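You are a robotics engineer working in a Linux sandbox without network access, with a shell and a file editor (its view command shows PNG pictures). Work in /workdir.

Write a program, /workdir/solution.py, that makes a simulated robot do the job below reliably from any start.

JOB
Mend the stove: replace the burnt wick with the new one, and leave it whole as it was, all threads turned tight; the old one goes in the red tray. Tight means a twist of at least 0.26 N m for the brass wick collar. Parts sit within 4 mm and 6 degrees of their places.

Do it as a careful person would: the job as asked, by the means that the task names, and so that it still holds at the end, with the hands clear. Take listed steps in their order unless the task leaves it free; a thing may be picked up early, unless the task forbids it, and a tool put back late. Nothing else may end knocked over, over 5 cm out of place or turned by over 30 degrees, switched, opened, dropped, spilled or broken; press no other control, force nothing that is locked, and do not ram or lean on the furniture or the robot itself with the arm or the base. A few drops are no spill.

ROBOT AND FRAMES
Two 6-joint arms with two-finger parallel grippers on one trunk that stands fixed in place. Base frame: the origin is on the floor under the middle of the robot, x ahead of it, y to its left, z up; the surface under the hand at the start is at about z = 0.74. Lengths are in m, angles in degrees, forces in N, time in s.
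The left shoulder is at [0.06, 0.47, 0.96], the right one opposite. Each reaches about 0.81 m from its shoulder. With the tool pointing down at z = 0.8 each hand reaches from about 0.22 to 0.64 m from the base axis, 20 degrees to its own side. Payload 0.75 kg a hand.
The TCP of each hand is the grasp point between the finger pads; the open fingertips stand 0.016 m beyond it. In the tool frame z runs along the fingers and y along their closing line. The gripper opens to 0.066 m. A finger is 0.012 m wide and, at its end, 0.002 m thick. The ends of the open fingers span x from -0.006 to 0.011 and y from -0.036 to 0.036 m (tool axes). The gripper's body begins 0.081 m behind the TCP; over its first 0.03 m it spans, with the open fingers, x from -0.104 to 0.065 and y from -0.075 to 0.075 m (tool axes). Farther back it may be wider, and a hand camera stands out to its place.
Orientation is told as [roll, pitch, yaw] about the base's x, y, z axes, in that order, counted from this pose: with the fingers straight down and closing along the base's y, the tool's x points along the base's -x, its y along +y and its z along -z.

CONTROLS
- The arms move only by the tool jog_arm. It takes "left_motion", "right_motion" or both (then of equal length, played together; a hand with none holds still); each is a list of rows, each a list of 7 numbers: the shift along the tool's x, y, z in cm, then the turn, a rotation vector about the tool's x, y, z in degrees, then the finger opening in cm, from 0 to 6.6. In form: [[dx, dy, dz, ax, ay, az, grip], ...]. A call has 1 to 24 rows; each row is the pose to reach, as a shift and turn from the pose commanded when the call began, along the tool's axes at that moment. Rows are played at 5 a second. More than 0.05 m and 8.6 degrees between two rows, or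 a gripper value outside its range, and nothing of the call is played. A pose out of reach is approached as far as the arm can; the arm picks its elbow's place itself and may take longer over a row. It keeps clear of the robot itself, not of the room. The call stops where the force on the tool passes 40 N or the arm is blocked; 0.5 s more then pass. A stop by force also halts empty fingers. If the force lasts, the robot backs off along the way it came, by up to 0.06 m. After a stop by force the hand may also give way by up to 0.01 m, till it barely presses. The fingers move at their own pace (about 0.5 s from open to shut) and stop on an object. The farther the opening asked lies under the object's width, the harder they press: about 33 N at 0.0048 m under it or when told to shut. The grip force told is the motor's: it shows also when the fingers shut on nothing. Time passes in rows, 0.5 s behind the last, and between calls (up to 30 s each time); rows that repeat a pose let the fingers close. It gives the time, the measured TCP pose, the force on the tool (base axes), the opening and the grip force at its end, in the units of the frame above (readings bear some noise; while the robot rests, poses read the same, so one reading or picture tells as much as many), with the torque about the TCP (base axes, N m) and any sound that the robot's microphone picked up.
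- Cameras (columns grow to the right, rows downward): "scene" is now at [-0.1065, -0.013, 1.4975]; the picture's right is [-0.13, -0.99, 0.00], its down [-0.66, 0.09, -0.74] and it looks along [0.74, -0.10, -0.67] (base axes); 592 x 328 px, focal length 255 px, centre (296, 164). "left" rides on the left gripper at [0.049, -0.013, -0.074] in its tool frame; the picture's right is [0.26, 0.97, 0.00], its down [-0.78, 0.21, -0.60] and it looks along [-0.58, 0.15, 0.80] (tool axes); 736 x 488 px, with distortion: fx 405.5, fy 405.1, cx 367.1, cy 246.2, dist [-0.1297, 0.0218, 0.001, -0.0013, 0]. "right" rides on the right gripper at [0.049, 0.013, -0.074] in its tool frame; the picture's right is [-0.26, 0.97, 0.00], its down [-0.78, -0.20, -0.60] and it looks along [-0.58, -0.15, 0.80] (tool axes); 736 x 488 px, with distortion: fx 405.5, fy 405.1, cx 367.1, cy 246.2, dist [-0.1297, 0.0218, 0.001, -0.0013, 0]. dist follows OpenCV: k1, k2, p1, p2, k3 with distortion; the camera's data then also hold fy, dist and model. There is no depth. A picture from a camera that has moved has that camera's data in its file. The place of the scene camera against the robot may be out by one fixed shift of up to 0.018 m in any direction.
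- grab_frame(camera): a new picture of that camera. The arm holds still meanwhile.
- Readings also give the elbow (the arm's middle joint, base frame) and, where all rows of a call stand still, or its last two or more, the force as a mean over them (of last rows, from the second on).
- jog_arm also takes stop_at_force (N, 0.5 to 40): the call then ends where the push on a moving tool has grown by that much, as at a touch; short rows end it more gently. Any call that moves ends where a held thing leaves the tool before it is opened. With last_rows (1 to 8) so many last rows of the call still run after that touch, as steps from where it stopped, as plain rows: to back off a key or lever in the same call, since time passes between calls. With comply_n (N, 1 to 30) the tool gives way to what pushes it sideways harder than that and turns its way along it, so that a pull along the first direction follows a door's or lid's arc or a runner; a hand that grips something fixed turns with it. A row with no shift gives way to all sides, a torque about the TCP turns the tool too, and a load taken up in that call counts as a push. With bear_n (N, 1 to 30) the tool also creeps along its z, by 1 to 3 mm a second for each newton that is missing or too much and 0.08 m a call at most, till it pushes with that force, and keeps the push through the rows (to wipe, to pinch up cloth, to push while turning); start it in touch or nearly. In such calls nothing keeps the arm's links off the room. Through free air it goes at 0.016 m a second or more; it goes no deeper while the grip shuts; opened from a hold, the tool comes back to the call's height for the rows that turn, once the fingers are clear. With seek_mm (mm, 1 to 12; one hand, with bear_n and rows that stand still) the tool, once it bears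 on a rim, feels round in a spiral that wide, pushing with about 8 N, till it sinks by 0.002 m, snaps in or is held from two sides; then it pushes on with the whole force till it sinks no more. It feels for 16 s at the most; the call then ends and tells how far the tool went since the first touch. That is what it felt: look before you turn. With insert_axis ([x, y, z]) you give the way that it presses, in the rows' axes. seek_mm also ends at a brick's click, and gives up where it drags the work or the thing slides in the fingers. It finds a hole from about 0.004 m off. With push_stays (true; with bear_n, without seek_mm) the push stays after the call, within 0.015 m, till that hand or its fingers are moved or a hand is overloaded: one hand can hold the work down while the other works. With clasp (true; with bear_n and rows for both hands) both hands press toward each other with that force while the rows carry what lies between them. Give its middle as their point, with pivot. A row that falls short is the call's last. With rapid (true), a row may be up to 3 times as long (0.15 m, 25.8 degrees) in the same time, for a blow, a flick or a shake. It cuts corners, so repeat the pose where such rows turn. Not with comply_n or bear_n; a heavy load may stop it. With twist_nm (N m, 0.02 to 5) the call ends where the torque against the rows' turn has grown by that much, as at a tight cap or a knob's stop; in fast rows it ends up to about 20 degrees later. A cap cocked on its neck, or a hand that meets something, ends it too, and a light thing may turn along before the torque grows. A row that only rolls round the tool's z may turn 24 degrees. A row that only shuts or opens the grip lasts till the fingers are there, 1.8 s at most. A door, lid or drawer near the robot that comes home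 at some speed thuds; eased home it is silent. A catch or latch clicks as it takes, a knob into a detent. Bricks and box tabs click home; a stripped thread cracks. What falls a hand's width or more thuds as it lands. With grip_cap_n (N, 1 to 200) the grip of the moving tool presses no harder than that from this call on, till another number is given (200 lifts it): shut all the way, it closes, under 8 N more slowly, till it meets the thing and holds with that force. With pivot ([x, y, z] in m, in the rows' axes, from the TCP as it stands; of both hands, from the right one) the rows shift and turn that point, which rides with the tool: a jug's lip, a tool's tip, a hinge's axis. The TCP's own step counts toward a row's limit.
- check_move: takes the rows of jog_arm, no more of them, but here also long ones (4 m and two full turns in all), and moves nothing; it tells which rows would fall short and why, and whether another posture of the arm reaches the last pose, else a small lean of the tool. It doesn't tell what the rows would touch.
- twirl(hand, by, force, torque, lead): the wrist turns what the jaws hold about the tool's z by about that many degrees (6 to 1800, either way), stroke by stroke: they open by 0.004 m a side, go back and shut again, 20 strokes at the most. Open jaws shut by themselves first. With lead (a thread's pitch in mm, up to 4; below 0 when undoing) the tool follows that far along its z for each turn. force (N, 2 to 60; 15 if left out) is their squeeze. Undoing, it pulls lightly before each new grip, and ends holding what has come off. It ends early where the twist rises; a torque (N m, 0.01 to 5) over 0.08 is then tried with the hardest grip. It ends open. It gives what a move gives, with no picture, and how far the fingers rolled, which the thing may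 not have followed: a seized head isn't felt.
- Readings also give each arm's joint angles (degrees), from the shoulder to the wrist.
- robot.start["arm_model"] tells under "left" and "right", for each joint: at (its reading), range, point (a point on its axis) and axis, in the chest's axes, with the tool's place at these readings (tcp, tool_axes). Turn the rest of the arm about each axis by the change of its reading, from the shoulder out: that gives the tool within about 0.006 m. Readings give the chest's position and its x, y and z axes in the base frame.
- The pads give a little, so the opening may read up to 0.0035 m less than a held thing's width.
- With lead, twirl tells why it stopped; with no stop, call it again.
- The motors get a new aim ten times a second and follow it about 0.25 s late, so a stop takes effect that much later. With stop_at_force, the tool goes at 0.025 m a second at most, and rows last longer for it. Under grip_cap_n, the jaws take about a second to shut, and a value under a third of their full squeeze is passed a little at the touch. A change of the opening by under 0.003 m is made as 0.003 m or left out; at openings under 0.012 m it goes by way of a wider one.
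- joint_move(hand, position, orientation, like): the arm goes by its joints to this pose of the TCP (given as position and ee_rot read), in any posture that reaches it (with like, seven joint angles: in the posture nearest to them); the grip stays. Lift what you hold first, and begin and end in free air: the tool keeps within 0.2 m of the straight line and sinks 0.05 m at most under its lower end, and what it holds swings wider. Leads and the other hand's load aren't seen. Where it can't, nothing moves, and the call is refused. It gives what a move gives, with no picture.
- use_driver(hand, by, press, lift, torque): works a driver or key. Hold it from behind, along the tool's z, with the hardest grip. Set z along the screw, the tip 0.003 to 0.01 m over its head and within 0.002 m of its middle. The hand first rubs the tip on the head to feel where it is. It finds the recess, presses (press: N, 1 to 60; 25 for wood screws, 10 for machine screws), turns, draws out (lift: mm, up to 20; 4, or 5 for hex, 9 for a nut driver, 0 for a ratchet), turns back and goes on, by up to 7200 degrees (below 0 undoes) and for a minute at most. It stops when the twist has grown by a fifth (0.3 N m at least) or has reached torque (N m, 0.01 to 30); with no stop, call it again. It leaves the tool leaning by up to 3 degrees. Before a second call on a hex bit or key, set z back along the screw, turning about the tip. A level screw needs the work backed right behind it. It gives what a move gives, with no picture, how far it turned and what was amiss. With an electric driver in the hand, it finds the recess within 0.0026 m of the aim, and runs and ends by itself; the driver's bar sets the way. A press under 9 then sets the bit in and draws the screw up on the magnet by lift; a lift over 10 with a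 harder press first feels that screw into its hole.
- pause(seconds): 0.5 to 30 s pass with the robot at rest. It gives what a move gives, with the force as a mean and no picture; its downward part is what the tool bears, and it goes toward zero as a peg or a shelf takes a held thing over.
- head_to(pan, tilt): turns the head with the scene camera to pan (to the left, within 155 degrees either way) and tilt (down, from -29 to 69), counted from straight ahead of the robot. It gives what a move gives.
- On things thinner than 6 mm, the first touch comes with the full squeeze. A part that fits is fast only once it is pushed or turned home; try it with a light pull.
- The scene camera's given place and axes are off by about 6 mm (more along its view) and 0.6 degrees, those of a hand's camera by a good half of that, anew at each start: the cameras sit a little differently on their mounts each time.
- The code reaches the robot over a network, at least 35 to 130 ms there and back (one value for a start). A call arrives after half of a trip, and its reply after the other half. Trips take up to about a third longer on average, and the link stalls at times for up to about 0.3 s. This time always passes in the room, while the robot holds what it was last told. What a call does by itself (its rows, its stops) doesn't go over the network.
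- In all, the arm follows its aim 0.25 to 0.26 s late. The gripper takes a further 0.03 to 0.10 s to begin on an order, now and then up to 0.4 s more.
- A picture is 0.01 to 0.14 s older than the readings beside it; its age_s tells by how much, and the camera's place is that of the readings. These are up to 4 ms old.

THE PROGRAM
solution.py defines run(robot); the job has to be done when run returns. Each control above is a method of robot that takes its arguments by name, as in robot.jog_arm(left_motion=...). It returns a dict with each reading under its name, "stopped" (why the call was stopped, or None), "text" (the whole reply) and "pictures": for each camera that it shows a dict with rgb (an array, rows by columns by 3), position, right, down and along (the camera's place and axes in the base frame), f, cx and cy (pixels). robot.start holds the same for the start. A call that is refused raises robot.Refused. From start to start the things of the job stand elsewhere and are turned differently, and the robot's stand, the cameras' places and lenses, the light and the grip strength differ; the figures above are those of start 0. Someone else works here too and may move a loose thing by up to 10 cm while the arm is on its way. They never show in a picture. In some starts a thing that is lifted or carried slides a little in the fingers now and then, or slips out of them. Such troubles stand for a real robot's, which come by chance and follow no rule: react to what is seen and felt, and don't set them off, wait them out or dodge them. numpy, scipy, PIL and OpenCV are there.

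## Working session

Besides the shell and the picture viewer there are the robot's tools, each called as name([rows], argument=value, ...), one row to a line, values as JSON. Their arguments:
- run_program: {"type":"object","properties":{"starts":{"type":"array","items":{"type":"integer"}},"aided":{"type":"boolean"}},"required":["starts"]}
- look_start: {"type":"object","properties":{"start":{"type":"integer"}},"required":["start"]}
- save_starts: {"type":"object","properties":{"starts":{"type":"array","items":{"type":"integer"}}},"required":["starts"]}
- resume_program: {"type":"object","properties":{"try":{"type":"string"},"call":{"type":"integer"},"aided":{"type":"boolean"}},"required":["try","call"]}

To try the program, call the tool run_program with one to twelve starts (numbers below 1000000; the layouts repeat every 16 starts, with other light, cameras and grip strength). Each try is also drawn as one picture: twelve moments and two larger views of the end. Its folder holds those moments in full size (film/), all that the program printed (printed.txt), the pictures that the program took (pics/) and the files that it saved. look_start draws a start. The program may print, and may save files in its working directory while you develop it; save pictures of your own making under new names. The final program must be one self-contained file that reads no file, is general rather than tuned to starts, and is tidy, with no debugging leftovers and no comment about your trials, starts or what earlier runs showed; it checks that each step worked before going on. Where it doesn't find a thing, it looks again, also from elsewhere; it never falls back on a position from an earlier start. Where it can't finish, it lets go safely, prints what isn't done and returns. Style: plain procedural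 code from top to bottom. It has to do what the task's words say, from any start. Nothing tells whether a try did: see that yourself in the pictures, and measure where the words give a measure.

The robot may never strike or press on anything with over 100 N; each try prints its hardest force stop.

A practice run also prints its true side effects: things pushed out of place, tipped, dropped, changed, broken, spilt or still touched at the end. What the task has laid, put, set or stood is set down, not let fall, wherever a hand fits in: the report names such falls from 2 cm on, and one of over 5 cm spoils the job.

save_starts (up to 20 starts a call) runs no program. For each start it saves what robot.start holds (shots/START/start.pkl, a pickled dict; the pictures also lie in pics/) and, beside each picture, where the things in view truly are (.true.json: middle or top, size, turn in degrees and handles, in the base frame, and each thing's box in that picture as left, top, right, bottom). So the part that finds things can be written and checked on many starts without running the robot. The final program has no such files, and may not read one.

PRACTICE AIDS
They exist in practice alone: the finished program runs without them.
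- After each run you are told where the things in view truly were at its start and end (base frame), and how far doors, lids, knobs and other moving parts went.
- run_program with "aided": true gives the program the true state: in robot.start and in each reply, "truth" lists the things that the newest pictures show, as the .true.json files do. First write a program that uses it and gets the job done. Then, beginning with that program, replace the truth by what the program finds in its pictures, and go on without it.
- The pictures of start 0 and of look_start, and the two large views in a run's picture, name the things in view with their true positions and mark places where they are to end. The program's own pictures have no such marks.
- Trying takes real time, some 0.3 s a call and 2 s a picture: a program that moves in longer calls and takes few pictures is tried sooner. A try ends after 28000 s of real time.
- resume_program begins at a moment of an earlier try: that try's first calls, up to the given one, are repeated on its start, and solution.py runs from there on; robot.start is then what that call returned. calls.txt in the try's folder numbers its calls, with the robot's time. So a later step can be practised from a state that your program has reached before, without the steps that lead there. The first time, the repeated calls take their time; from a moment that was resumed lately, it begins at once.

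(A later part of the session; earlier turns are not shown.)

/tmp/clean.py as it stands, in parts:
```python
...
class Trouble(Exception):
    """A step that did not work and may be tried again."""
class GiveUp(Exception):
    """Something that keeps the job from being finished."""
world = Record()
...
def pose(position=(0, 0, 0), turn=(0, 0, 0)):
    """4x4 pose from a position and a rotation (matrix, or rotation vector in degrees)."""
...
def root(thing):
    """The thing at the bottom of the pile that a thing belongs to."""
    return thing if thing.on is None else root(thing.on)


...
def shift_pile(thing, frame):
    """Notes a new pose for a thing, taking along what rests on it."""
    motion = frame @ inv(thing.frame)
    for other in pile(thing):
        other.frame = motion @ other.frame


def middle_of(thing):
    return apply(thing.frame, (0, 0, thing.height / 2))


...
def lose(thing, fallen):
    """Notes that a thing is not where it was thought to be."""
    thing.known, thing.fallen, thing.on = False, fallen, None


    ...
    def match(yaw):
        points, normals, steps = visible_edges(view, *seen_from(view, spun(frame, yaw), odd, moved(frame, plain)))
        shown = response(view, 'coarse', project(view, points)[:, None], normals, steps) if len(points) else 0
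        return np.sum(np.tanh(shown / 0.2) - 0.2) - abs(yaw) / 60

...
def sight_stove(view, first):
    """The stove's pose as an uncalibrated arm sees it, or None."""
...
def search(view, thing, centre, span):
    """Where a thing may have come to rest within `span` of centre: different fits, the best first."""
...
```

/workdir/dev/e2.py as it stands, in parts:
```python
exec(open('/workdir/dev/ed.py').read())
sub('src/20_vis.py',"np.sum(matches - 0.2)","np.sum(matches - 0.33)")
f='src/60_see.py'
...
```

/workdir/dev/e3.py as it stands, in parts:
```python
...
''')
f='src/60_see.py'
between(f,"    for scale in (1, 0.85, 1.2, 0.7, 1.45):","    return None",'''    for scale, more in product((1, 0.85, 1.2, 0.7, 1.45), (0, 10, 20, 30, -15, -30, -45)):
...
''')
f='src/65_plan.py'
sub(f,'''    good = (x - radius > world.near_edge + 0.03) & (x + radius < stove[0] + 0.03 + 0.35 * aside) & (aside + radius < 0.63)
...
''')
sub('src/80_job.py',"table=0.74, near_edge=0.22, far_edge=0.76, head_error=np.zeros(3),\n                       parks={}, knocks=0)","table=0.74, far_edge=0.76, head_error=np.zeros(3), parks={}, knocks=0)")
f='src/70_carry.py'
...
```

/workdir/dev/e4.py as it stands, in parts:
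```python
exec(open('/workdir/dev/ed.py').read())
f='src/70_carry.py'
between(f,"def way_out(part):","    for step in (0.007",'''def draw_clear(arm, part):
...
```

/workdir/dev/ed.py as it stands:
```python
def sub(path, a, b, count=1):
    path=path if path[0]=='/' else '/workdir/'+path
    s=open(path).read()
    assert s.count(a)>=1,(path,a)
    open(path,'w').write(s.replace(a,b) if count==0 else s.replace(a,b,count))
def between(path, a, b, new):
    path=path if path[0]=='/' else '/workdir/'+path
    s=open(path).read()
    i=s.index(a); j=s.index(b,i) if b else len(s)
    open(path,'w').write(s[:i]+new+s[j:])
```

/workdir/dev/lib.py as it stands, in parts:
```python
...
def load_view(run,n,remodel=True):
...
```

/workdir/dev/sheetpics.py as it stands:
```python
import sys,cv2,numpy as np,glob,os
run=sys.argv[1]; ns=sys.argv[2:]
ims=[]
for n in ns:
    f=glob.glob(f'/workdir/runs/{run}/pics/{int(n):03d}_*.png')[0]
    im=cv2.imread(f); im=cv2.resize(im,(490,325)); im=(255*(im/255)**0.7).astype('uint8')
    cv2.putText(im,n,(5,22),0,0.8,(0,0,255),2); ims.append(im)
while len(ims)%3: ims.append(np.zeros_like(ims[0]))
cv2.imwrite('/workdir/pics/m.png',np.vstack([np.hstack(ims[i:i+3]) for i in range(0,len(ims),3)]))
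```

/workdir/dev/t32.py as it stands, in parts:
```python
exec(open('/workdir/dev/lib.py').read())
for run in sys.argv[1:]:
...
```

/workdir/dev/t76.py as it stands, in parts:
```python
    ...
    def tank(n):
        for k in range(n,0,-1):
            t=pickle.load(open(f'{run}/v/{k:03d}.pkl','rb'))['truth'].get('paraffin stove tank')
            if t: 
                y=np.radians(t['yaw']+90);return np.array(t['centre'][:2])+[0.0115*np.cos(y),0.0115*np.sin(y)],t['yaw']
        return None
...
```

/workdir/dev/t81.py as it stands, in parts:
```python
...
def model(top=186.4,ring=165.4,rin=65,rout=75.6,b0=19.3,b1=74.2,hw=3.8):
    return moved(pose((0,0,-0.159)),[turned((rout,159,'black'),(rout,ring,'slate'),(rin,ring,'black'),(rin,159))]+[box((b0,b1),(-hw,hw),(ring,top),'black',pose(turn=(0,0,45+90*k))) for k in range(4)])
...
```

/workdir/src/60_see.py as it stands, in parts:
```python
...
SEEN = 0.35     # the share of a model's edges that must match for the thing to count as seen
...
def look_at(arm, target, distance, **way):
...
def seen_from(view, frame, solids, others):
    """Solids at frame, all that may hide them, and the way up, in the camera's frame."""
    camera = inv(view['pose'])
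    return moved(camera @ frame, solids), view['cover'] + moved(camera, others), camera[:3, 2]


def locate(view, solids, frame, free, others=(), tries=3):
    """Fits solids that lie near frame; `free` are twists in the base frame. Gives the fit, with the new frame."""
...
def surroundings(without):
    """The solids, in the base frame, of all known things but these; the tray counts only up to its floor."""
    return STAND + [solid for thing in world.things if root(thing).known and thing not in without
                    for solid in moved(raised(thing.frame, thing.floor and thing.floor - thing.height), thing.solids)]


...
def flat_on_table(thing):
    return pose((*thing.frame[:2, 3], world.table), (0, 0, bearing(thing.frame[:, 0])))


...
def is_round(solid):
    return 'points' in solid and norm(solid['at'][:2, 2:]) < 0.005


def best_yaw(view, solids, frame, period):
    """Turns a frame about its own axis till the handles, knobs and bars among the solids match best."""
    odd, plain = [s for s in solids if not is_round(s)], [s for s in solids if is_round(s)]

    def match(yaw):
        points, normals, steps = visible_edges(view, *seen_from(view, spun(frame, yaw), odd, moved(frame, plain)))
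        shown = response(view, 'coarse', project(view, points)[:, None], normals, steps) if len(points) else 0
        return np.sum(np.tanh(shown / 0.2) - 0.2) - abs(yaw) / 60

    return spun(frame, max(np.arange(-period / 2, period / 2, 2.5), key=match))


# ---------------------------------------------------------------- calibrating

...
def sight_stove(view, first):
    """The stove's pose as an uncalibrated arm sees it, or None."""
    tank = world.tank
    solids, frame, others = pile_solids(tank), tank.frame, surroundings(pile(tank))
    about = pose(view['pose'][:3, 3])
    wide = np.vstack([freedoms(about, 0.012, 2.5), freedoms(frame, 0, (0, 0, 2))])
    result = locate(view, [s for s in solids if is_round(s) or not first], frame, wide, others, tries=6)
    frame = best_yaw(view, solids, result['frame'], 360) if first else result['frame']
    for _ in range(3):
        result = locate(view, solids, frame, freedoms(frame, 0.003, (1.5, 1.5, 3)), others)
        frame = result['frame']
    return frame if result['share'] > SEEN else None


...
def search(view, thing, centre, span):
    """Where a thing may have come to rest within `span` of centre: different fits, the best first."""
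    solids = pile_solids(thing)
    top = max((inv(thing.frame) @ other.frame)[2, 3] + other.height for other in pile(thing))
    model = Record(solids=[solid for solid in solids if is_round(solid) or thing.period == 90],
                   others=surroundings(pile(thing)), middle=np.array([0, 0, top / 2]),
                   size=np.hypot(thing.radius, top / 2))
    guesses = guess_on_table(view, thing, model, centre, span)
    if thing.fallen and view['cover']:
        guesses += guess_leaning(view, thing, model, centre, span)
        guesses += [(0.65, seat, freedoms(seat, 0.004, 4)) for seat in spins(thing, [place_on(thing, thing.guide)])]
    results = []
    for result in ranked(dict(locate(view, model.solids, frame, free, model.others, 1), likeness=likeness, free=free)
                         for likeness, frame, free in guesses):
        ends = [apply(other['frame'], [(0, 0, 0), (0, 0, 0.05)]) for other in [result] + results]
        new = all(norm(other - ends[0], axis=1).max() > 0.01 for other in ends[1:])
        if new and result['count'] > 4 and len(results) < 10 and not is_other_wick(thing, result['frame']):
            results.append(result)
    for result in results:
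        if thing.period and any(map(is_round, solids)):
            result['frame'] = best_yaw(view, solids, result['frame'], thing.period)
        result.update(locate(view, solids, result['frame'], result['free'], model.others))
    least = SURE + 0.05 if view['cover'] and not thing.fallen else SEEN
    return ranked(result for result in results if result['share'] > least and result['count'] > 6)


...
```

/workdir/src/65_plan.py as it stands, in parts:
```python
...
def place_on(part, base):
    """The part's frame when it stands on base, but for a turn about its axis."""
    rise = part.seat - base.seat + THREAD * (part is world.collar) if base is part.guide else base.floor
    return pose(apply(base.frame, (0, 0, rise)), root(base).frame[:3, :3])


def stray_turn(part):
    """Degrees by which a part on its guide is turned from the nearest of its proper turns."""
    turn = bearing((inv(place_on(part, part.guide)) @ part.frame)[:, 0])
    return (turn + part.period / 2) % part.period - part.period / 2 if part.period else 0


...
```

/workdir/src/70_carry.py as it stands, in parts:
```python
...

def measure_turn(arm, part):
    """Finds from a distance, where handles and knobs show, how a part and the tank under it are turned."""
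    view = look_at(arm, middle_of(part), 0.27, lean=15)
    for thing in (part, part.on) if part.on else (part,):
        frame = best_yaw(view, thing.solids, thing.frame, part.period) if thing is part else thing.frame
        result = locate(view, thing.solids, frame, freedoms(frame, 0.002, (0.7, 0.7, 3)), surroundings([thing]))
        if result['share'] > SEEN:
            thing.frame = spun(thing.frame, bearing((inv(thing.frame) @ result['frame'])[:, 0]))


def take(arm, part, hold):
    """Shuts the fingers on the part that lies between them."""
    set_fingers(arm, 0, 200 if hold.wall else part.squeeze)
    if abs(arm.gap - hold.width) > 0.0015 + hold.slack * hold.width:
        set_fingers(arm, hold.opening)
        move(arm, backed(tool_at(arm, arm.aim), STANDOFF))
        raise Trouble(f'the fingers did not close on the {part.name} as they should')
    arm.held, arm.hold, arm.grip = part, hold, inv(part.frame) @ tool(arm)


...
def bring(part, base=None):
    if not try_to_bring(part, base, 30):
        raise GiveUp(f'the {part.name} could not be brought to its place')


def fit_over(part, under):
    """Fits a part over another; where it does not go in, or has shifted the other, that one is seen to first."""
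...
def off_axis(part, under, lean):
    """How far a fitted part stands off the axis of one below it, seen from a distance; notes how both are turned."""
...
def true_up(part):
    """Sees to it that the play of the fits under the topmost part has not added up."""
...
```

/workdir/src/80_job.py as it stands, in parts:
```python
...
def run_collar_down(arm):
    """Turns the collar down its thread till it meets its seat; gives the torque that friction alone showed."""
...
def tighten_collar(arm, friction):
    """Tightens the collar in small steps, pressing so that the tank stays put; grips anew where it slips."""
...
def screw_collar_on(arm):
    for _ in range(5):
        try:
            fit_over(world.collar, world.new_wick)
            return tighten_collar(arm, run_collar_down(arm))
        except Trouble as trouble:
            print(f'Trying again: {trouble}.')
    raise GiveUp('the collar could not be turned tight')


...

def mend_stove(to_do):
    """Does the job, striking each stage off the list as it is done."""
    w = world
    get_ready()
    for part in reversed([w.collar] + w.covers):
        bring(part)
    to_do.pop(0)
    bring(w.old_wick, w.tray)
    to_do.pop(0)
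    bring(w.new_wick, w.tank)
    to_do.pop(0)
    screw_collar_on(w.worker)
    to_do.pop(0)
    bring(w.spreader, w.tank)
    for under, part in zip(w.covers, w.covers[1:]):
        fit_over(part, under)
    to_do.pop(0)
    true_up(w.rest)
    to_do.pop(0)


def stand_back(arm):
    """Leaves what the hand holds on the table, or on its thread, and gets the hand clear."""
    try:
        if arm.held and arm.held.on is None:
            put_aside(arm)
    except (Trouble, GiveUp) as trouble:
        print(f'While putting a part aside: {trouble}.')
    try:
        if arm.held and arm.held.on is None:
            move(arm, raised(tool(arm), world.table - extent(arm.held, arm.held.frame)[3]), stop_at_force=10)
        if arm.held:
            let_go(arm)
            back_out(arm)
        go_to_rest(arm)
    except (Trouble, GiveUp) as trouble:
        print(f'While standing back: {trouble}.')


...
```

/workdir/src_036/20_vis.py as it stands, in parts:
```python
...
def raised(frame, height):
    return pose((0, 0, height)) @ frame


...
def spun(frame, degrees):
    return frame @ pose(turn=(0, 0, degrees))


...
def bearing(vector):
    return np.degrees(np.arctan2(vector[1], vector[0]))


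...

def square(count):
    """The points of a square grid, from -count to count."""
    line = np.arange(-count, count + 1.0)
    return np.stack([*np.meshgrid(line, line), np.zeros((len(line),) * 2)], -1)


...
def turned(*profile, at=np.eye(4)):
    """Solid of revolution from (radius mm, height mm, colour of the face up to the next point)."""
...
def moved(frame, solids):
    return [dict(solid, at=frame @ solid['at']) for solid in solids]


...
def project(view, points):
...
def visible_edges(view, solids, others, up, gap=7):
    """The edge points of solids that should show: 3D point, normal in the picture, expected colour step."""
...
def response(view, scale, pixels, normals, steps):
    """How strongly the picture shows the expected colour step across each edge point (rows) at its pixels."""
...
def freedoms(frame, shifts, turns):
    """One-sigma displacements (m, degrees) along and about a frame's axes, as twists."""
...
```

View /workdir/pics/m.png

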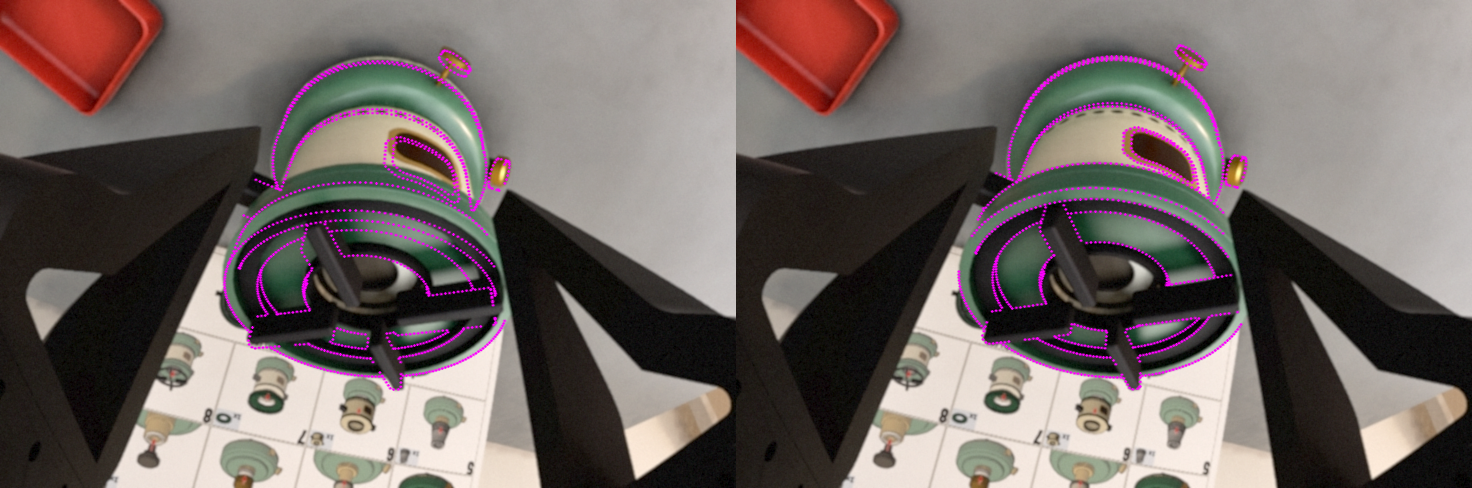

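```bash
cd /workdir; python dev/sheetpics.py 043_start70 138 149 165 176 186 195 292 305 316 330 341 362; awk '$1>=270 && $1<=345' runs/043_start70/calls.txt | awk '{printf "%s:%s:%s ", $1,$2,substr($4,1,1)}'
```

```text
270:593.8:j 271:596.2:j 272:600.2:j 273:600.4:g 274:603.1:j 275:604.9:j 276:606.9:j 277:608.8:j 278:610.4:j 279:611.4:j 280:619.3:j 281:624.7:j 282:626.1:j 283:627.2:j 284:629.2:j 285:633.2:j 286:633.4:g 287:636.1:j 288:637.9:j 289:639.8:j 290:641.4:j 291:642.5:j 292:647.9:j 293:649.2:j 294:650.2:j 295:651.8:j 296:653.2:j 297:653.4:g 298:656.2:j 299:658.0:j 300:659.9:j 301:661.7:j 302:663.5:j 303:665.4:j 304:667.0:j 305:668.0:j 306:669.2:j 307:670.5:j 308:671.7:j 309:672.9:j 310:674.1:j 311:675.4:j 312:676.6:j 313:677.8:j 314:678.9:j 315:680.5:j 316:683.1:j 317:683.2:g 318:688.1:j 319:688.3:g 320:690.3:j 321:692.7:j 322:694.5:j 323:696.1:j 324:698.6:j 325:702.7:j 326:702.8:g 327:705.2:j 328:707.0:j 329:709.7:j 330:711.9:j 331:713.7:j 332:714.7:j 333:716.8:j 334:719.4:j 335:719.5:g 336:724.1:j 337:724.2:g 338:726.2:j 339:728.0:j 340:730.5:j 341:732.3:j 342:734.3:j 343:736.1:j 344:738.1:j 345:739.9:j 
```

View /workdir/pics/m.png

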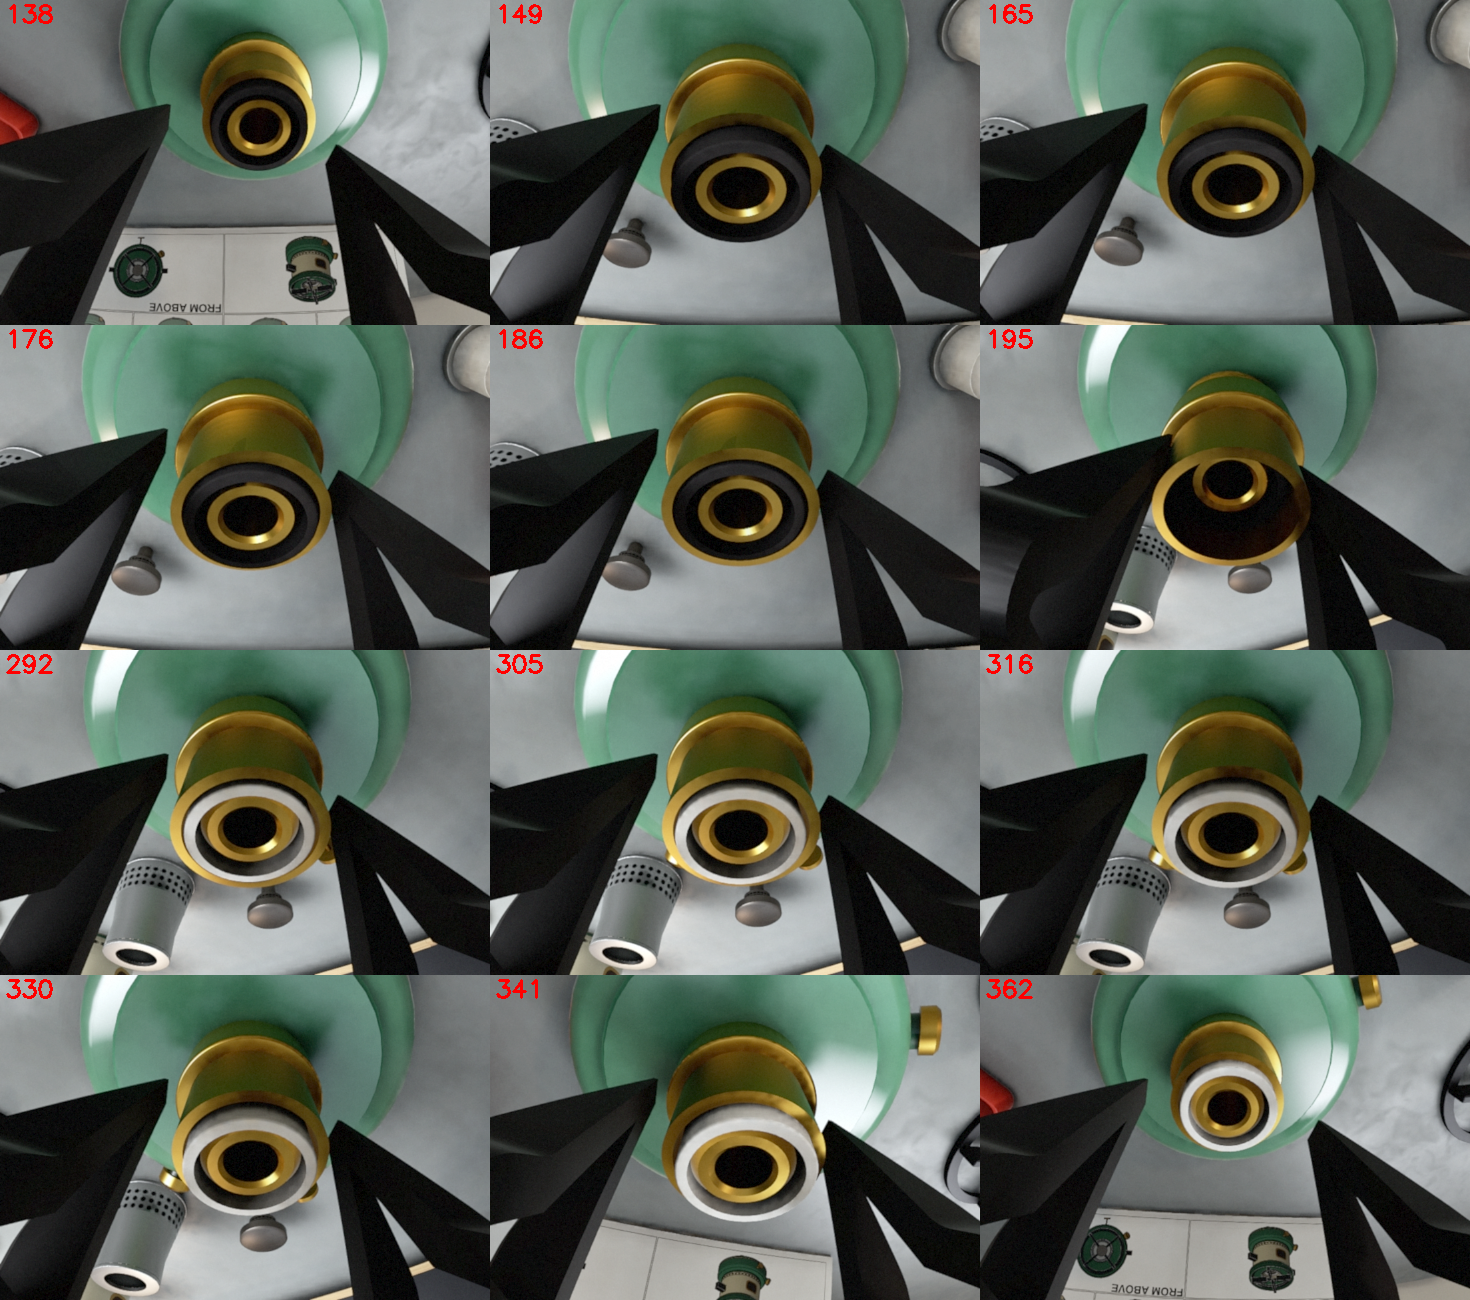

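View /workdir/runs/043_start70/film.png

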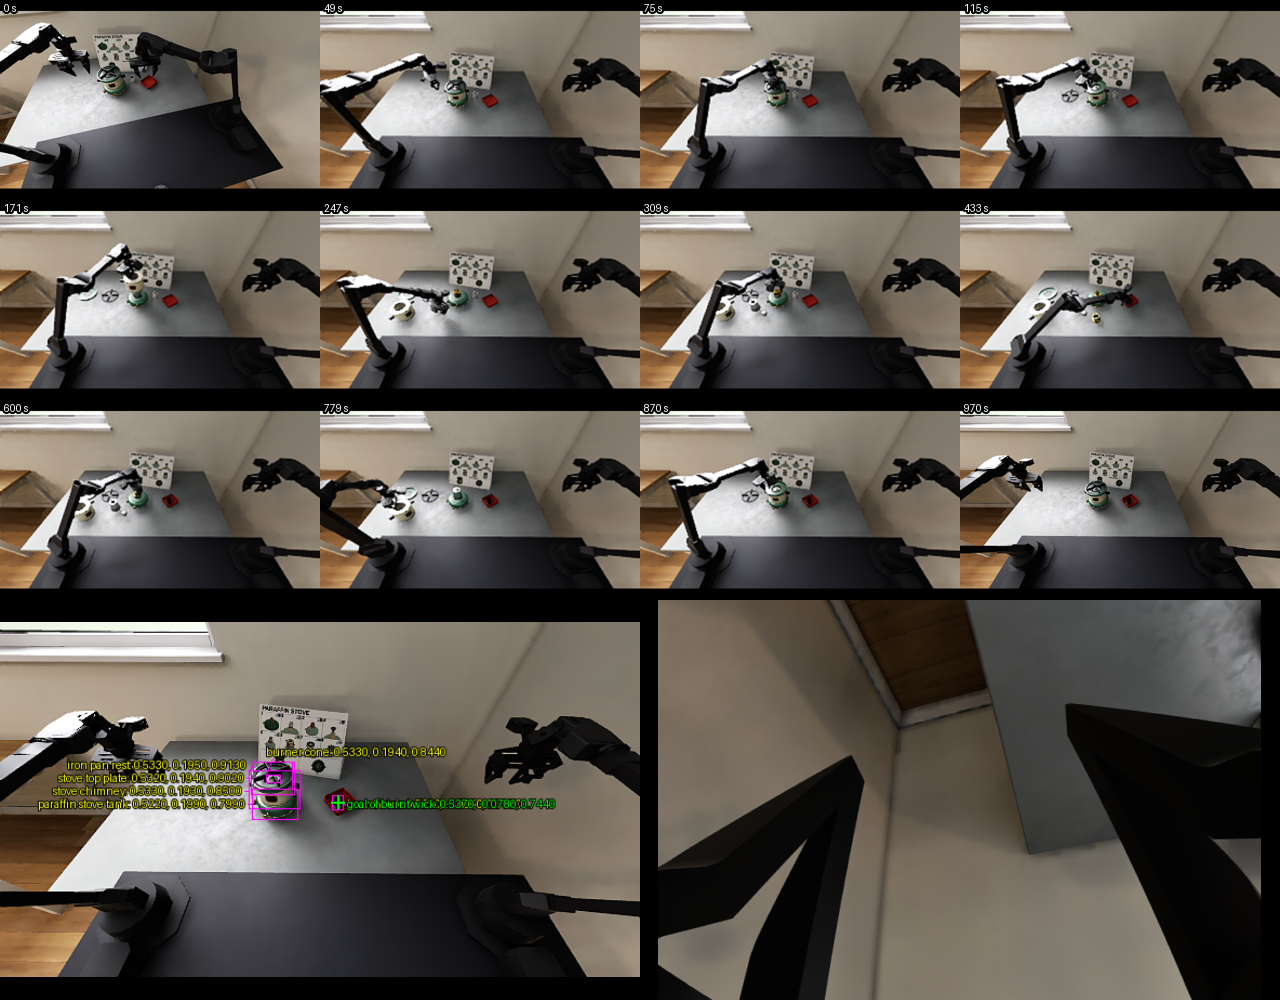

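```bash
cd /workdir; cat > dev/t44.py <<'E'
import re,glob,pickle,sys,types,numpy as np
rows=[]
for f in sorted(glob.glob('/workdir/runs/0[2-4]*/dbg.txt')):
    run=f.split('/')[-2]
    if run[:3]<'023': continue
    phase='';seq=[]
    for l in open(f):
        m=re.match(r'\s*(unscrew_collar|run_collar_down|tighten_collar|try_to_bring)\(',l)
        if m and 'call' in l: phase=m.group(1)[0] if m.group(1)[:2]!='tr' else '-'
        m=re.search(r'observe\(\.,tank.* at \[(.*?)\].*truth d=.* yaw (\S+)',l)
        if m:
            p=np.array(m.group(1).split(),float)[:2];y=float(m.group(2))
            if not seq or seq[-1][0]!=phase or seq[-1][1]!=y: seq.append((phase,y,p))
            else: seq[-1]=(phase,y,p)
    if seq: rows.append((abs(seq[-1][1]-seq[0][1]),run,' '.join(f'{a}{b+90:.0f}' for a,b,_ in seq),np.linalg.norm(seq[-1][2]-seq[0][2]).round()))
rows.sort(reverse=True)
for r in rows[:14]: print(*r)
print(np.percentile([r[0] for r in rows],[50,75,90]),len(rows))
E
python dev/t44.py
```

```text
8.0 026_start29 -0 u0 u-1 --1 r-1 r-2 r-4 r-6 t-8 --8 9.0
7.0 026_start102 -0 u0 -0 r0 r-1 r-3 r-4 t-7 --7 6.0
7.0 023_start11 0 u0 u-1 r-1 r-5 t-7 8.0
6.0 039_start30 -0 u0 -0 r0 r-1 r-4 t-6 --6 8.0
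6.0 026_start103 -0 u0 u-1 --1 r-1 r-4 t-6 --6 5.0
5.0 038_start22 -0 u0 -0 r0 r-4 r-5 t-5 --5 6.0
5.0 038_start15 -0 u0 u-1 --1 r-1 r-4 t-5 --5 2.0
5.0 026_start34 -0 u0 -0 r0 r-1 r-2 r-3 t-5 --5 6.0
5.0 024_start22 -0 u0 -0 r0 r-4 r-5 t-5 --5 3.0
5.0 024_start18 -0 u0 -0 r0 r-3 t-5 --5 3.0
5.0 024_start17 -0 u0 -0 r0 r-1 r-3 r-5 t-5 --5 4.0
5.0 023_start6 0 u0 u-1 r-1 r-3 r-5 t-5 4.0
5.0 023_start4 0 u0 r0 r-2 r-4 t-5 2.0
4.0 038_start30 -0 u0 u-1 --1 r-1 r-2 t-4 --4 2.0
[1. 4. 5.] 78
```

```bash
cd /workdir; diff <(cat src_036/*.py) <(cat src/*.py) | grep -v "^---" | cut -c1-150 | head -150; sed -n '/run_collar_down/,/tighten_collar/p' runs/026_start29/dbg.txt | grep "roll\|press\|observe(.,tank\|collar_h\|#" | cut -c1-210 | head -40
```

```text
396,397c396,397
< REST = [turned((75.6, 159, 'black'), (75.6, 165.4, 'slate'), (65, 165.4, 'black'), (65, 159))] + [
<     box((19.3, 74.2), (-3.8, 3.8), (165.4, 186.4), 'black', pose(turn=(0, 0, 45 + 90 * k))) for k in range(4)]
> REST = [turned((75.6, 159, 'black'), (75.6, 166.4, 'slate'), (64.4, 166.4, 'black'), (64.4, 159))] + [
>     box((19.3, 73.7), (-3.4, 3.4), (166.4, 185.9), 'black', pose(turn=(0, 0, 45 + 90 * k))) for k in range(4)]
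981a982,985
> def flat_on_table(thing):
>     return pose((*thing.frame[:2, 3], world.table), (0, 0, bearing(thing.frame[:, 0])))
> 
> 
984,985c988
<     flat = pose((*thing.frame[:2, 3], world.table), (0, 0, bearing(thing.frame[:, 0])))
<     return observe(view, thing, (shift, shift, 0.0015), (0.4, 0.4, 3 if thing.period else 0), flat)
>     return observe(view, thing, (shift, shift, 0.0015), (0.4, 0.4, 3 if thing.period else 0), flat_on_table(thing))
1451a1455,1460
> def stray_turn(part):
>     """Degrees by which a part on its guide is turned from the nearest of its proper turns."""
>     turn = bearing((inv(place_on(part, part.guide)) @ part.frame)[:, 0])
>     return (turn + part.period / 2) % part.period - part.period / 2 if part.period else 0
> 
> 
1457,1458c1466,1467
<     turn = (bearing(off[:, 0]) + part.period / 2) % part.period - part.period / 2 if part.period else 0
<     return norm(off[:2, 3]) < 0.004 and -0.005 < off[2, 3] < 0.003 and tilt_of(off) < 3.2 and abs(turn) < 3.5
>     level = -0.005 < off[2, 3] < 0.003 and tilt_of(off) < 3.2
>     return level and norm(off[:2, 3]) < 0.004 and abs(stray_turn(part)) < 3.5
1656a1666,1676
> def line_up(arm, goal):
>     """Settles the hand at goal in free air; where it stays off, its command is tied to the readings anew."""
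>     for _ in range(3):
>         move(arm, goal)
>         settle(arm, 0.002)
>         if norm(gap_between(tool(arm), goal)[0]) < 0.006:
>             return
>         rebase(arm)
>     raise Trouble(f'the {arm.name} hand cannot be lined up')
> 
> 
1659,1660c1679
<     move(arm, backed(goal, STANDOFF - 0.01))
<     settle(arm, 0.002)
>     line_up(arm, backed(goal, STANDOFF - 0.01))
1702c1721,1722
< def pick_up(arm, part, hold, grip):
> def grasp(arm, part, hold, grip):
>     """Goes to the part, measures it from close by and takes hold of it."""
1713,1714d1732
<     lift_off(arm)
<     part.misses.clear()
1858c1876,1878
<         pick_up(arm, part, hold, grip)
>         grasp(arm, part, hold, grip)
>         lift_off(arm)
>         part.misses.clear()
1911a1932,1974
> def off_axis(part, under, lean):
>     """How far a fitted part stands off the axis of one below it, seen from a distance; notes how both are turned."""
>     view, places = look_at(world.worker, middle_of(world.chimney), 0.29, lean=lean), []
>     for thing in (under, part):
>         frame = raised(flat_on_table(thing), thing.seat)
>         frame = best_yaw(view, thing.solids, frame, 30) if thing.period else frame
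>         free = freedoms(frame, (0.003, 0.003, 0), (0, 0, 3 if thing.period else 0))
>         result = locate(view, thing.solids, frame, free, surroundings([thing]))
>         if result['share'] < FAINT:
>             lose(world.tank, fallen=False)
>             raise Trouble(f'the {thing.name} is not where it was')
>         shift_pile(thing, spun(thing.frame, bearing((inv(thing.frame) @ result['frame'])[:, 0])))
>         places.append(result['frame'][:2, 3])
>     return np.r_[places[1] - places[0], 0]
> 
> 
> def nudge(part, shift):
>     """Shifts and squares a fitted part without lifting it; it takes along those below, once their play is used up."""
>     arm, hold, grip = choose_pick(part, part.guide)
>     grasp(arm, part, hold, grip)
>     move(arm, pose(shift) @ spun(part.frame, -stray_turn(part)) @ arm.grip)
>     settle(arm, 0.0008)
>     let_go(arm)
>     centre_on_guide(part)
>     part.misses.clear()
>     back_out(arm)
>     confirm(look(arm), part)
> 
> 
> def true_up(part):
>     """Sees to it that the play of the fits under the topmost part has not added up."""
>     for count in range(5):
>         try:
>             off = off_axis(part.guide, world.tank, 20) + off_axis(part, part.guide, -5)
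>             if norm(off) < 0.0026 + 0.0002 * count and is_seated(part):
>                 return
>             nudge(part, -off)
>         except Trouble as trouble:
>             print(f'Trying again: {trouble}.')
>         bring(part, part.guide)
>     raise GiveUp(f'the {part.name} could not be centred over the tank')
> 
> 
2071a2135,2136
>     true_up(w.rest)
>     to_do.pop(0)
2097c2162
<              'screwing the collar tight', 'putting the stove together']
>              'screwing the collar tight', 'putting the stove together', 'centring its top']
    observe(.,tank,.,.,.) -> True sh 0.67 n 325 moved [-0.2 -0.1  0.3] [ 0.5 -0.5  0. ] at [550.6 250.3 740.2] tilt 0.7 yaw -90.6 truth d=[ 12.  -2. -27.] tilt 0 yaw -91.0
    observe(.,tank,.,.,.) -> True sh 0.64 n 174 moved [-1.2 -1.   1.4] [ 0.1 -0.4 -0. ] at [549.6 249.3 741.3] tilt 0.5 yaw -90.6 truth d=[ 11.  -3. -26.] tilt 0 yaw -91.0
    roll(left,161.4319) ->  calls 1 p=[550.4 248.8 852.7] err=[ 1.7 -0.6  1. ] 0.6deg F=[5.0, -1.3, -0.4] Tz=-0.08 gap=63.7 q6=159.5
    observe(.,tank,.,.,.) -> True sh 0.55 n 354 moved [-0.  -0.3  1.6] [-0.2 -0.3 -0.2] at [549.8 249.  741.5] tilt 0.4 yaw -90.8 truth d=[ 12.  -3. -26.] tilt 0 yaw -91.0
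    observe(.,tank,.,.,.) -> True sh 0.55 n 199 moved [-1.5 -0.4 -0.3] [-0.5  0.2 -0.4] at [548.1 248.3 739.6] tilt 0.5 yaw -91.2 truth d=[ 10.  -3. -28.] tilt 0 yaw -91.0
  collar_height() -> 5.99
  press(left,5.0) ->  calls 1 p=[549.8 248.9 852.3] err=[ 1.3 -0.3  0.5] 0.4deg F=[4.0, -1.9, 4.2] Tz=0.0 gap=46.2 q6=159.7
  roll(left,-320.0,{'step': 14, 'twist_nm': 0.15}) ->  calls 2 p=[548.7 248.5 850.8] err=[ 0.3 -0.7 -1.1] 0.7deg F=[2.1, -1.3, 0.0] Tz=0.13 gap=46.2 q6=-159.3
      press(left,0.0) ->  calls 1 p=[548.8 248.5 850.9] err=[0.  0.  0.1] 0.1deg F=[1.6, -1.2, -5.7] Tz=-0.08 gap=46.2 q6=-159.4
    roll(left,319.2798) ->  calls 1 p=[549.3 246.7 852.8] err=[ 0.5 -1.8  2. ] 0.4deg F=[0.7, 0.3, -1.7] Tz=-0.05 gap=64.4 q6=159.9
    observe(.,tank,.,.,.) -> True sh 0.47 n 304 moved [ 1.5  1.7 -0.1] [ 0.2 -0.2  0.4] at [549.7 250.1 739.8] tilt 0.3 yaw -90.8 truth d=[ 13.  -2. -28.] tilt 0 yaw -92.0
    observe(.,tank,.,.,.) -> True sh 0.53 n 198 moved [-2.4 -2.  -0.1] [-0.2  0.1 -1.3] at [547.3 248.1 739.8] tilt 0.2 yaw -92.1 truth d=[ 10.  -4. -28.] tilt 0 yaw -92.0
  collar_height() -> 4.57
  press(left,5.0) ->  calls 1 p=[547.5 249.3 848.5] err=[-0.   0.9 -2. ] 0.2deg F=[3.5, -0.8, -0.2] Tz=-0.04 gap=46.7 q6=160.1
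  roll(left,-320.0,{'step': 14, 'twist_nm': 0.15}) ->  calls 2 p=[544.6 247.7 847.2] err=[-2.9 -0.6 -3.3] 0.8deg F=[1.3, -2.0, 1.3] Tz=0.11 gap=46.7 q6=-159.1
      press(left,0.0) ->  calls 1 p=[544.6 247.7 847.2] err=[-0.  -0.1  0. ] 0.0deg F=[1.4, -0.6, -3.5] Tz=-0.08 gap=46.7 q6=-159.1
    roll(left,319.0968) ->  calls 1 p=[545.2 246.5 848.1] err=[ 0.5 -1.3  0.9] 0.3deg F=[3.6, -1.8, -1.5] Tz=-0.06 gap=63.7 q6=160.1
    observe(.,tank,.,.,.) -> False sh 0.35 n 221 moved [ 1.6  0.6 -0.6] [-0.3 -0.8 -0.1] at [547.3 248.1 739.8] tilt 0.2 yaw -92.1 truth d=[ 13.  -3. -28.] tilt 0 yaw -94.0
    observe(.,tank,.,.,.) -> True sh 0.48 n 178 moved [-3.2 -0.6 -0.4] [-0.2  0.2 -2.3] at [544.1 247.3 739.5] tilt 0.3 yaw -94.4 truth d=[ 10.  -4. -28.] tilt 0 yaw -94.0
  collar_height() -> 2.53
  press(left,5.0) ->  calls 1 p=[544.8 248.4 850.5] err=[0.4 0.6 2.1] 0.1deg F=[1.0, -0.2, 3.4] Tz=-0.05 gap=46.9 q6=159.9
  roll(left,-320.0,{'step': 7, 'twist_nm': 0.15}) ->  calls 3 p=[542.5 246.4 848.4] err=[-1.8 -1.3 -0. ] 0.5deg F=[-3.4, 2.0, 2.2] Tz=0.09 gap=46.9 q6=-159.6
      press(left,0.0) ->  calls 1 p=[542.4 246.2 848.4] err=[-0.1 -0.2  0. ] 0.2deg F=[1.9, -0.4, -4.7] Tz=-0.12 gap=46.9 q6=-159.7
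    roll(left,319.5873) ->  calls 1 p=[542.8 245.  849.7] err=[ 0.2 -1.4  1.3] 0.7deg F=[1.8, 0.1, -1.6] Tz=-0.07 gap=63.9 q6=159.5
    observe(.,tank,.,.,.) -> False sh 0.34 n 213 moved [ 1.2  0.3 -0. ] [-0.4 -0.1 -0.1] at [544.1 247.3 739.5] tilt 0.3 yaw -94.4 truth d=[ 12.  -3. -28.] tilt 0 yaw -96.0
    observe(.,tank,.,.,.) -> True sh 0.52 n 206 moved [-1.7 -0.6 -0.1] [ 0.4  0.1 -1.4] at [542.3 246.9 739.8] tilt 0.4 yaw -95.9 truth d=[ 10.  -3. -28.] tilt 0 yaw -96.0
  collar_height() -> 0.96
  press(left,5.0) ->  calls 1 p=[542.5 247.6 846.6] err=[ 0.1  1.3 -0.3] 0.2deg F=[-0.6, 1.3, 4.7] Tz=-0.08 gap=46.9 q6=160.1
  # 307 jog_arm stopped: stopped in row 23 (left hand): the torque grew by the amount asked; the commanded pose is now the measured one {}
  roll(left,-320.0,{'step': 7, 'twist_nm': 0.15}) -> stopped in row 23 (l calls 1 p=[542.8 244.5 846.2] err=[0. 0. 0.] 0.0deg F=[-2.0, 0.6, 0.6] Tz=-0.22 gap=46.9 q6=10.0
```

```bash
cd /workdir; cp -r src src_043; cat > /tmp/e.py <<'E'
import sys; sys.path.insert(0,'/workdir/dev')
from ed import *
sub('src/20_vis.py','''def square(count):''','''def turn_between(frame, other):
    """Degrees by which other is turned about frame's own axis."""
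    return bearing((inv(frame) @ other)[:, 0])


def square(count):''')
between('src/60_see.py','def best_yaw(','# ---------------------------------------------------------------- calibrating','''def best_yaw(view, solids, frame, period, others):
    """Fits the round ones among solids, then turns them all till their handles, knobs and bars match best."""
    odd, plain = [s for s in solids if not is_round(s)], [s for s in solids if is_round(s)]
    for _ in range(2):
        frame = locate(view, plain, frame, freedoms(frame, 0.003, (1.2, 1.2, 0)), others)['frame']
    others = others + moved(frame, plain)

    def match(yaw):
        points, normals, steps = visible_edges(view, *seen_from(view, spun(frame, yaw), odd, others))
        shown = response(view, 'coarse', project(view, points)[:, None], normals, steps) if len(points) else 0
        return np.sum(np.tanh(shown / 0.2) - 0.2) - abs(yaw) / 60

    return spun(frame, max(np.arange(-period / 2, period / 2, 2.5), key=match))


''')
sub('src/60_see.py',"best_yaw(view, solids, result['frame'], 360) if first","best_yaw(view, solids, result['frame'], 360, others) if first")
sub('src/60_see.py',"best_yaw(view, solids, result['frame'], thing.period)","best_yaw(view, solids, result['frame'], thing.period, model.others)")
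sub('src/65_plan.py',"turn = bearing((inv(place_on(part, part.guide)) @ part.frame)[:, 0])","turn = turn_between(place_on(part, part.guide), part.frame)")
between('src/70_carry.py','def measure_turn(','def take(','''def measure_turn(arm, top):
    """Finds from a distance, where handles and knobs show, how a thing and the tank under it are turned."""
    view = look_at(arm, middle_of(top), 0.27, lean=15)
    for thing in (top, top.on) if top.on else (top,):
        others = surroundings([thing])
        frame = best_yaw(view, thing.solids, thing.frame, thing.period, others)
        result = locate(view, thing.solids, frame, freedoms(frame, 0.002, (0.7, 0.7, 3)), others)
        if result['share'] < SEEN:
            lose(root(thing), fallen=False)
            raise Trouble(f'the {thing.name} is not where it was')
        thing.frame = spun(thing.frame, turn_between(thing.frame, result['frame']))


''')
between('src/70_carry.py','        frame = raised(flat_on_table(thing), thing.seat)','        if result[','''        frame, others = raised(flat_on_table(thing), thing.seat), surroundings([thing])
        if thing.period:
            frame = spun(frame, turn_between(frame, best_yaw(view, thing.solids, frame, thing.period, others)))
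        free = freedoms(frame, (0.003, 0.003, 0), (0, 0, 3 if thing.period else 0))
        result = locate(view, thing.solids, frame, free, others)
''')
sub('src/70_carry.py',"shift_pile(thing, spun(thing.frame, bearing((inv(thing.frame) @ result['frame'])[:, 0])))","thing.frame = spun(thing.frame, turn_between(thing.frame, result['frame']))")
E
python /tmp/e.py; grep -n "best_yaw\|turn_between" src/*.py; grep -n -B1 -A8 "true_up" runs/038_start14/dbg.txt | cut -c1-200 | head -30; cat dev/t32.py
```

```text
src/20_vis.py:53:def turn_between(frame, other):
src/60_see.py:147:def best_yaw(view, solids, frame, period, others):
src/60_see.py:220:    frame = best_yaw(view, solids, result['frame'], 360, others) if first else result['frame']
src/60_see.py:429:            result['frame'] = best_yaw(view, solids, result['frame'], thing.period, model.others)
src/65_plan.py:51:    turn = turn_between(place_on(part, part.guide), part.frame)
src/70_carry.py:33:        frame = best_yaw(view, thing.solids, thing.frame, thing.period, others)
src/70_carry.py:38:        thing.frame = spun(thing.frame, turn_between(thing.frame, result['frame']))
src/70_carry.py:323:            frame = spun(frame, turn_between(frame, best_yaw(view, thing.solids, frame, thing.period, others)))
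src/70_carry.py:329:        thing.frame = spun(thing.frame, turn_between(thing.frame, result['frame']))
706-is_missing(.,top plate) -> False sh 0.56 n 65 moved [-0.9  0.4 -0.6] [-0.1 -0.3  0. ] at [547.8 295.4 892.2] tilt 0.1 yaw -94.8 truth d=[-0. -4.  0.] tilt 0 yaw -94.0
707:true_up(pan rest) [call 426 t 885 real 1243]
708-  travel(left,.) ->  calls 1 p=[ 441.9  302.5 1010.5] err=[ 1.9 -0.8 -1.5] 0.8deg F=[1.6, -1.6, 0.1] Tz=0.03 gap=65.5 q6=6.2
709-  look 70 left call 428
710-  travel(left,.) ->  calls 1 p=[386.  319.9 954.3] err=[ 1.5 -3.2  1.4] 1.0deg F=[1.2, -0.3, 0.3] Tz=0.02 gap=65.5 q6=11.1
711-  look 71 left call 430
712-OFF rest-plate [ 0.9 -0.1  0. ] plate [ 1.2  0.2 -0. ] sum [ 2.1  0.1 -0. ] 2.1 tank [547.7 299.2] -94.0 chimney:[ 0. -1.]2 top plate:[ 0. -0.]0 pan rest:[ 0. -1.]-1
713-FORCED by [-2.8  5.3  0. ]
714-nudge(pan rest,.) [call 430 t 892 real 1252]
715-  choose_pick(pan rest,top plate) -> left top lean 0 world lean 0 q [ 18.  29.  75.  -1.  75. -30.] cpu 59
--
736-  observe(.,pan rest,.,.,{'least': 0.27}) -> True sh 0.64 n 105 moved [ 2.1 -2.4  0.5] [-1.1  0.4  0.4] at [544.9 298.6 898.2] tilt 1.0 yaw -94.1 truth d=[-0. -3. -1.] tilt 0 yaw -94.0
737:true_up(pan rest) [call 447 t 923 real 1313]
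738-  travel(left,.) ->  calls 1 p=[ 440.2  302.2 1010.6] err=[ 3.  -2.6 -1.1] 0.7deg F=[2.8, -1.3, 0.4] Tz=0.0 gap=65.5 q6=6.4
739-  look 74 left call 449
740-  travel(left,.) ->  calls 1 p=[380.4 322.5 952.6] err=[-1.3 -2.1  0.1] 0.7deg F=[-1.6, 1.8, -0.4] Tz=0.04 gap=65.5 q6=11.1
741-  look 75 left call 451
742-OFF rest-plate [-0.1  1.5  0. ] plate [-2.   1.4  0. ] sum [-2.2  2.9  0. ] 3.6 tank [547.7 299.2] -94.0 chimney:[-2.  1.]1 top plate:[-3.  1.]0 pan rest:[-3.  3.]0
743-  nudge(pan rest,.) [call 451 t 930 real 1321]
744-    choose_pick(pan rest,top plate) -> left top lean 0 world lean 0 q [ 18.  28.  76.  -1.  74. -29.] cpu 62
745-    grasp(left,pan rest,hold,.) [call 451 t 930 real 1321]
--
797-  observe(.,pan rest,.,.,{'least': 0.27}) -> True sh 0.61 n 128 moved [ 0.  -0.1  0. ] [ 0.3 -0.  -0. ] at [546.9 291.4 898.6] tilt 0.7 yaw -90.3 truth d=[-1. -3. -0.] tilt 0 yaw -91.0
798:true_up(pan rest) [call 485 t 991 real 1447]
799-  travel(left,.) ->  calls 1 p=[ 438.   303.6 1010.4] err=[-1.  -0.9 -0.9] 0.8deg F=[-1.0, 1.1, -0.3] Tz=-0.04 gap=65.5 q6=6.3
800-  look 82 left call 487
801-  travel(left,.) ->  calls 1 p=[386.4 319.8 954.6] err=[ 2.9 -4.4  2.5] 1.1deg F=[1.4, -2.1, 1.5] Tz=-0.01 gap=65.5 q6=11.1
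802-  look 83 left call 489
803-OFF rest-plate [-0.2 -1.9  0. ] plate [ 0.8 -2.9 -0. ] sum [ 0.6 -4.8 -0. ] 4.8 tank [547.7 298.2] -94.0 chimney:[-1. -1.]2 top plate:[ 0. -2.]1 pan rest:[ 0. -4.]3
804-  nudge(pan rest,.) [call 489 t 998 real 1456]
exec(open('/workdir/dev/lib.py').read())
for run in sys.argv[1:]:
    fs=sorted(glob.glob(f'/workdir/runs/{run}/v/*.pkl'));T={}
    for f in fs[-12:]:
        for k,x in pickle.load(open(f,'rb'))['truth'].items():
            if 'centre' in x and 'goal' not in k: T[k]=x
    g=lambda n: next((x for k,x in T.items() if n in k),None)
    tank=g('tank');a=np.radians(tank['yaw']+90);ax=np.array(tank['centre'][:2])+np.array([np.cos(a)*0.0118+np.sin(a)*0.001,np.sin(a)*0.0118-np.cos(a)*0.001])
    print(run,'tank',(ax*1000).round(1),tank['yaw'],' '.join(f"{n}:{((np.array(g(n)['centre'][:2])-ax)*1000).round(0)}{'' if n not in('chimney','pan rest') else round((g(n)['yaw']-tank['yaw']+45)%90-45)}" for n in('new wick','spreader','cone','chimney','top plate','pan rest') if g(n)))
```

```bash
cd /workdir; export OMP_NUM_THREADS=1 OPENBLAS_NUM_THREADS=1; cat > /tmp/e.py <<'E'
import sys; sys.path.insert(0,'/workdir/dev')
from ed import *
sub('src/70_carry.py','''def off_axis(part, under, lean):
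    """How far a fitted part stands off the axis of one below it, seen from a distance; notes how both are turned."""''','''def off_axis(things, lean):
    """How far the last of these fitted things stands off the first one's axis; notes how each of them is turned."""''')
sub('src/70_carry.py','for thing in (under, part):','for thing in things:')
sub('src/70_carry.py','places[1] - places[0]','places[-1] - places[0]')
sub('src/70_carry.py','off_axis(part.guide, world.tank, 20) + off_axis(part, part.guide, -5)','off_axis((world.tank, world.chimney, part.guide), 20) + off_axis((part.guide, part), -5)')
sub('src/80_job.py','''            return tighten_collar(arm, run_collar_down(arm))
''','''            tighten_collar(arm, run_collar_down(arm))
            return measure_turn(arm, world.tank)
''')
sub('src/80_job.py','''def mend_stove(to_do):''','''def put_together():
    """Fits the covers; the upper ones come off again if the chimney has not stayed turned as it was on the tank."""
    w = world
    bring(w.spreader, w.tank)
    fit_over(w.cone, w.spreader)
    for _ in range(3):
        fit_over(w.chimney, w.cone)
        fit_over(w.plate, w.chimney)
        fit_over(w.rest, w.plate)
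        true_up(w.rest)
        if abs(stray_turn(w.chimney)) < 5:
            return
        print('Trying again: the chimney has turned on the tank.')
        bring(w.rest)
        bring(w.plate)
    raise GiveUp('the chimney could not be turned as it was')


def mend_stove(to_do):''')
between('src/80_job.py','''    bring(w.spreader, w.tank)
    for under, part''','def stand_back','''    put_together()
    to_do.pop(0)


''')
sub('src/80_job.py',", 'centring its top']","]")
E
python /tmp/e.py
cat > dev/t45.py <<'E'
exec(open('/workdir/dev/lib.py').read())
import re
part=int(sys.argv[1]); rng=np.random.default_rng(part)
runs=[f.split('/')[-2] for f in sorted(glob.glob('runs/0[2-4]*/dbg.txt')) if f.split('/')[-2][:3]>='023']
for run in runs[part::2]:
    last=None
    for l in open(f'runs/{run}/dbg.txt'):
        m=re.match(r'\s*look (\d+)',l)
        if m: last=int(m.group(1))
        if "sight_stove(.,{'first': True" in l and glob.glob(f'runs/{run}/v/{last:03d}.pkl'):
            out=[]
            for k in range(3):
                v=load_view(run,last)
                if k: shift_pile(world.tank,spun(pose(rng.normal(0,0.008,3)*(1,1,0.3))@world.tank.frame,rng.uniform(-180,180)))
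                t=time.time();f=sight_stove(v,True)
                out.append(None if f is None else round(bearing(f[:,0])))
            print(run,out,round(time.time()-t,1),'BAD' if any(o is None or abs(o)>6 for o in out) else '',flush=True)
E
(python dev/t45.py 0 > /tmp/a0.txt & python dev/t45.py 1 > /tmp/a1.txt; wait); cat /tmp/a0.txt /tmp/a1.txt | wc -l; grep -h "BAD\|044" /tmp/a0.txt /tmp/a1.txt; tail -3 /tmp/a0.txt
```

```text
71
023_start12 [-1, -1, None] 4.6 BAD
023_start4 [None, None, None] 4.6 BAD
025_start28 [-2, -2, None] 4.3 BAD
026_start100 [None, 5, None] 4.4 BAD
026_start100 [5, 5, None] 4.4 BAD
044_start72 [0, 0, None] 4.4 BAD
023_start7 [None, None, 0] 4.8 BAD
025_start35 [-2, -2, None] 4.2 BAD
035_start40 [0, 174, 0] 4.4 BAD
039_start19 [-2, -2, -2] 4.4 
039_start30 [1, 1, 1] 4.6 
044_start72 [0, 0, None] 4.4 BAD
```

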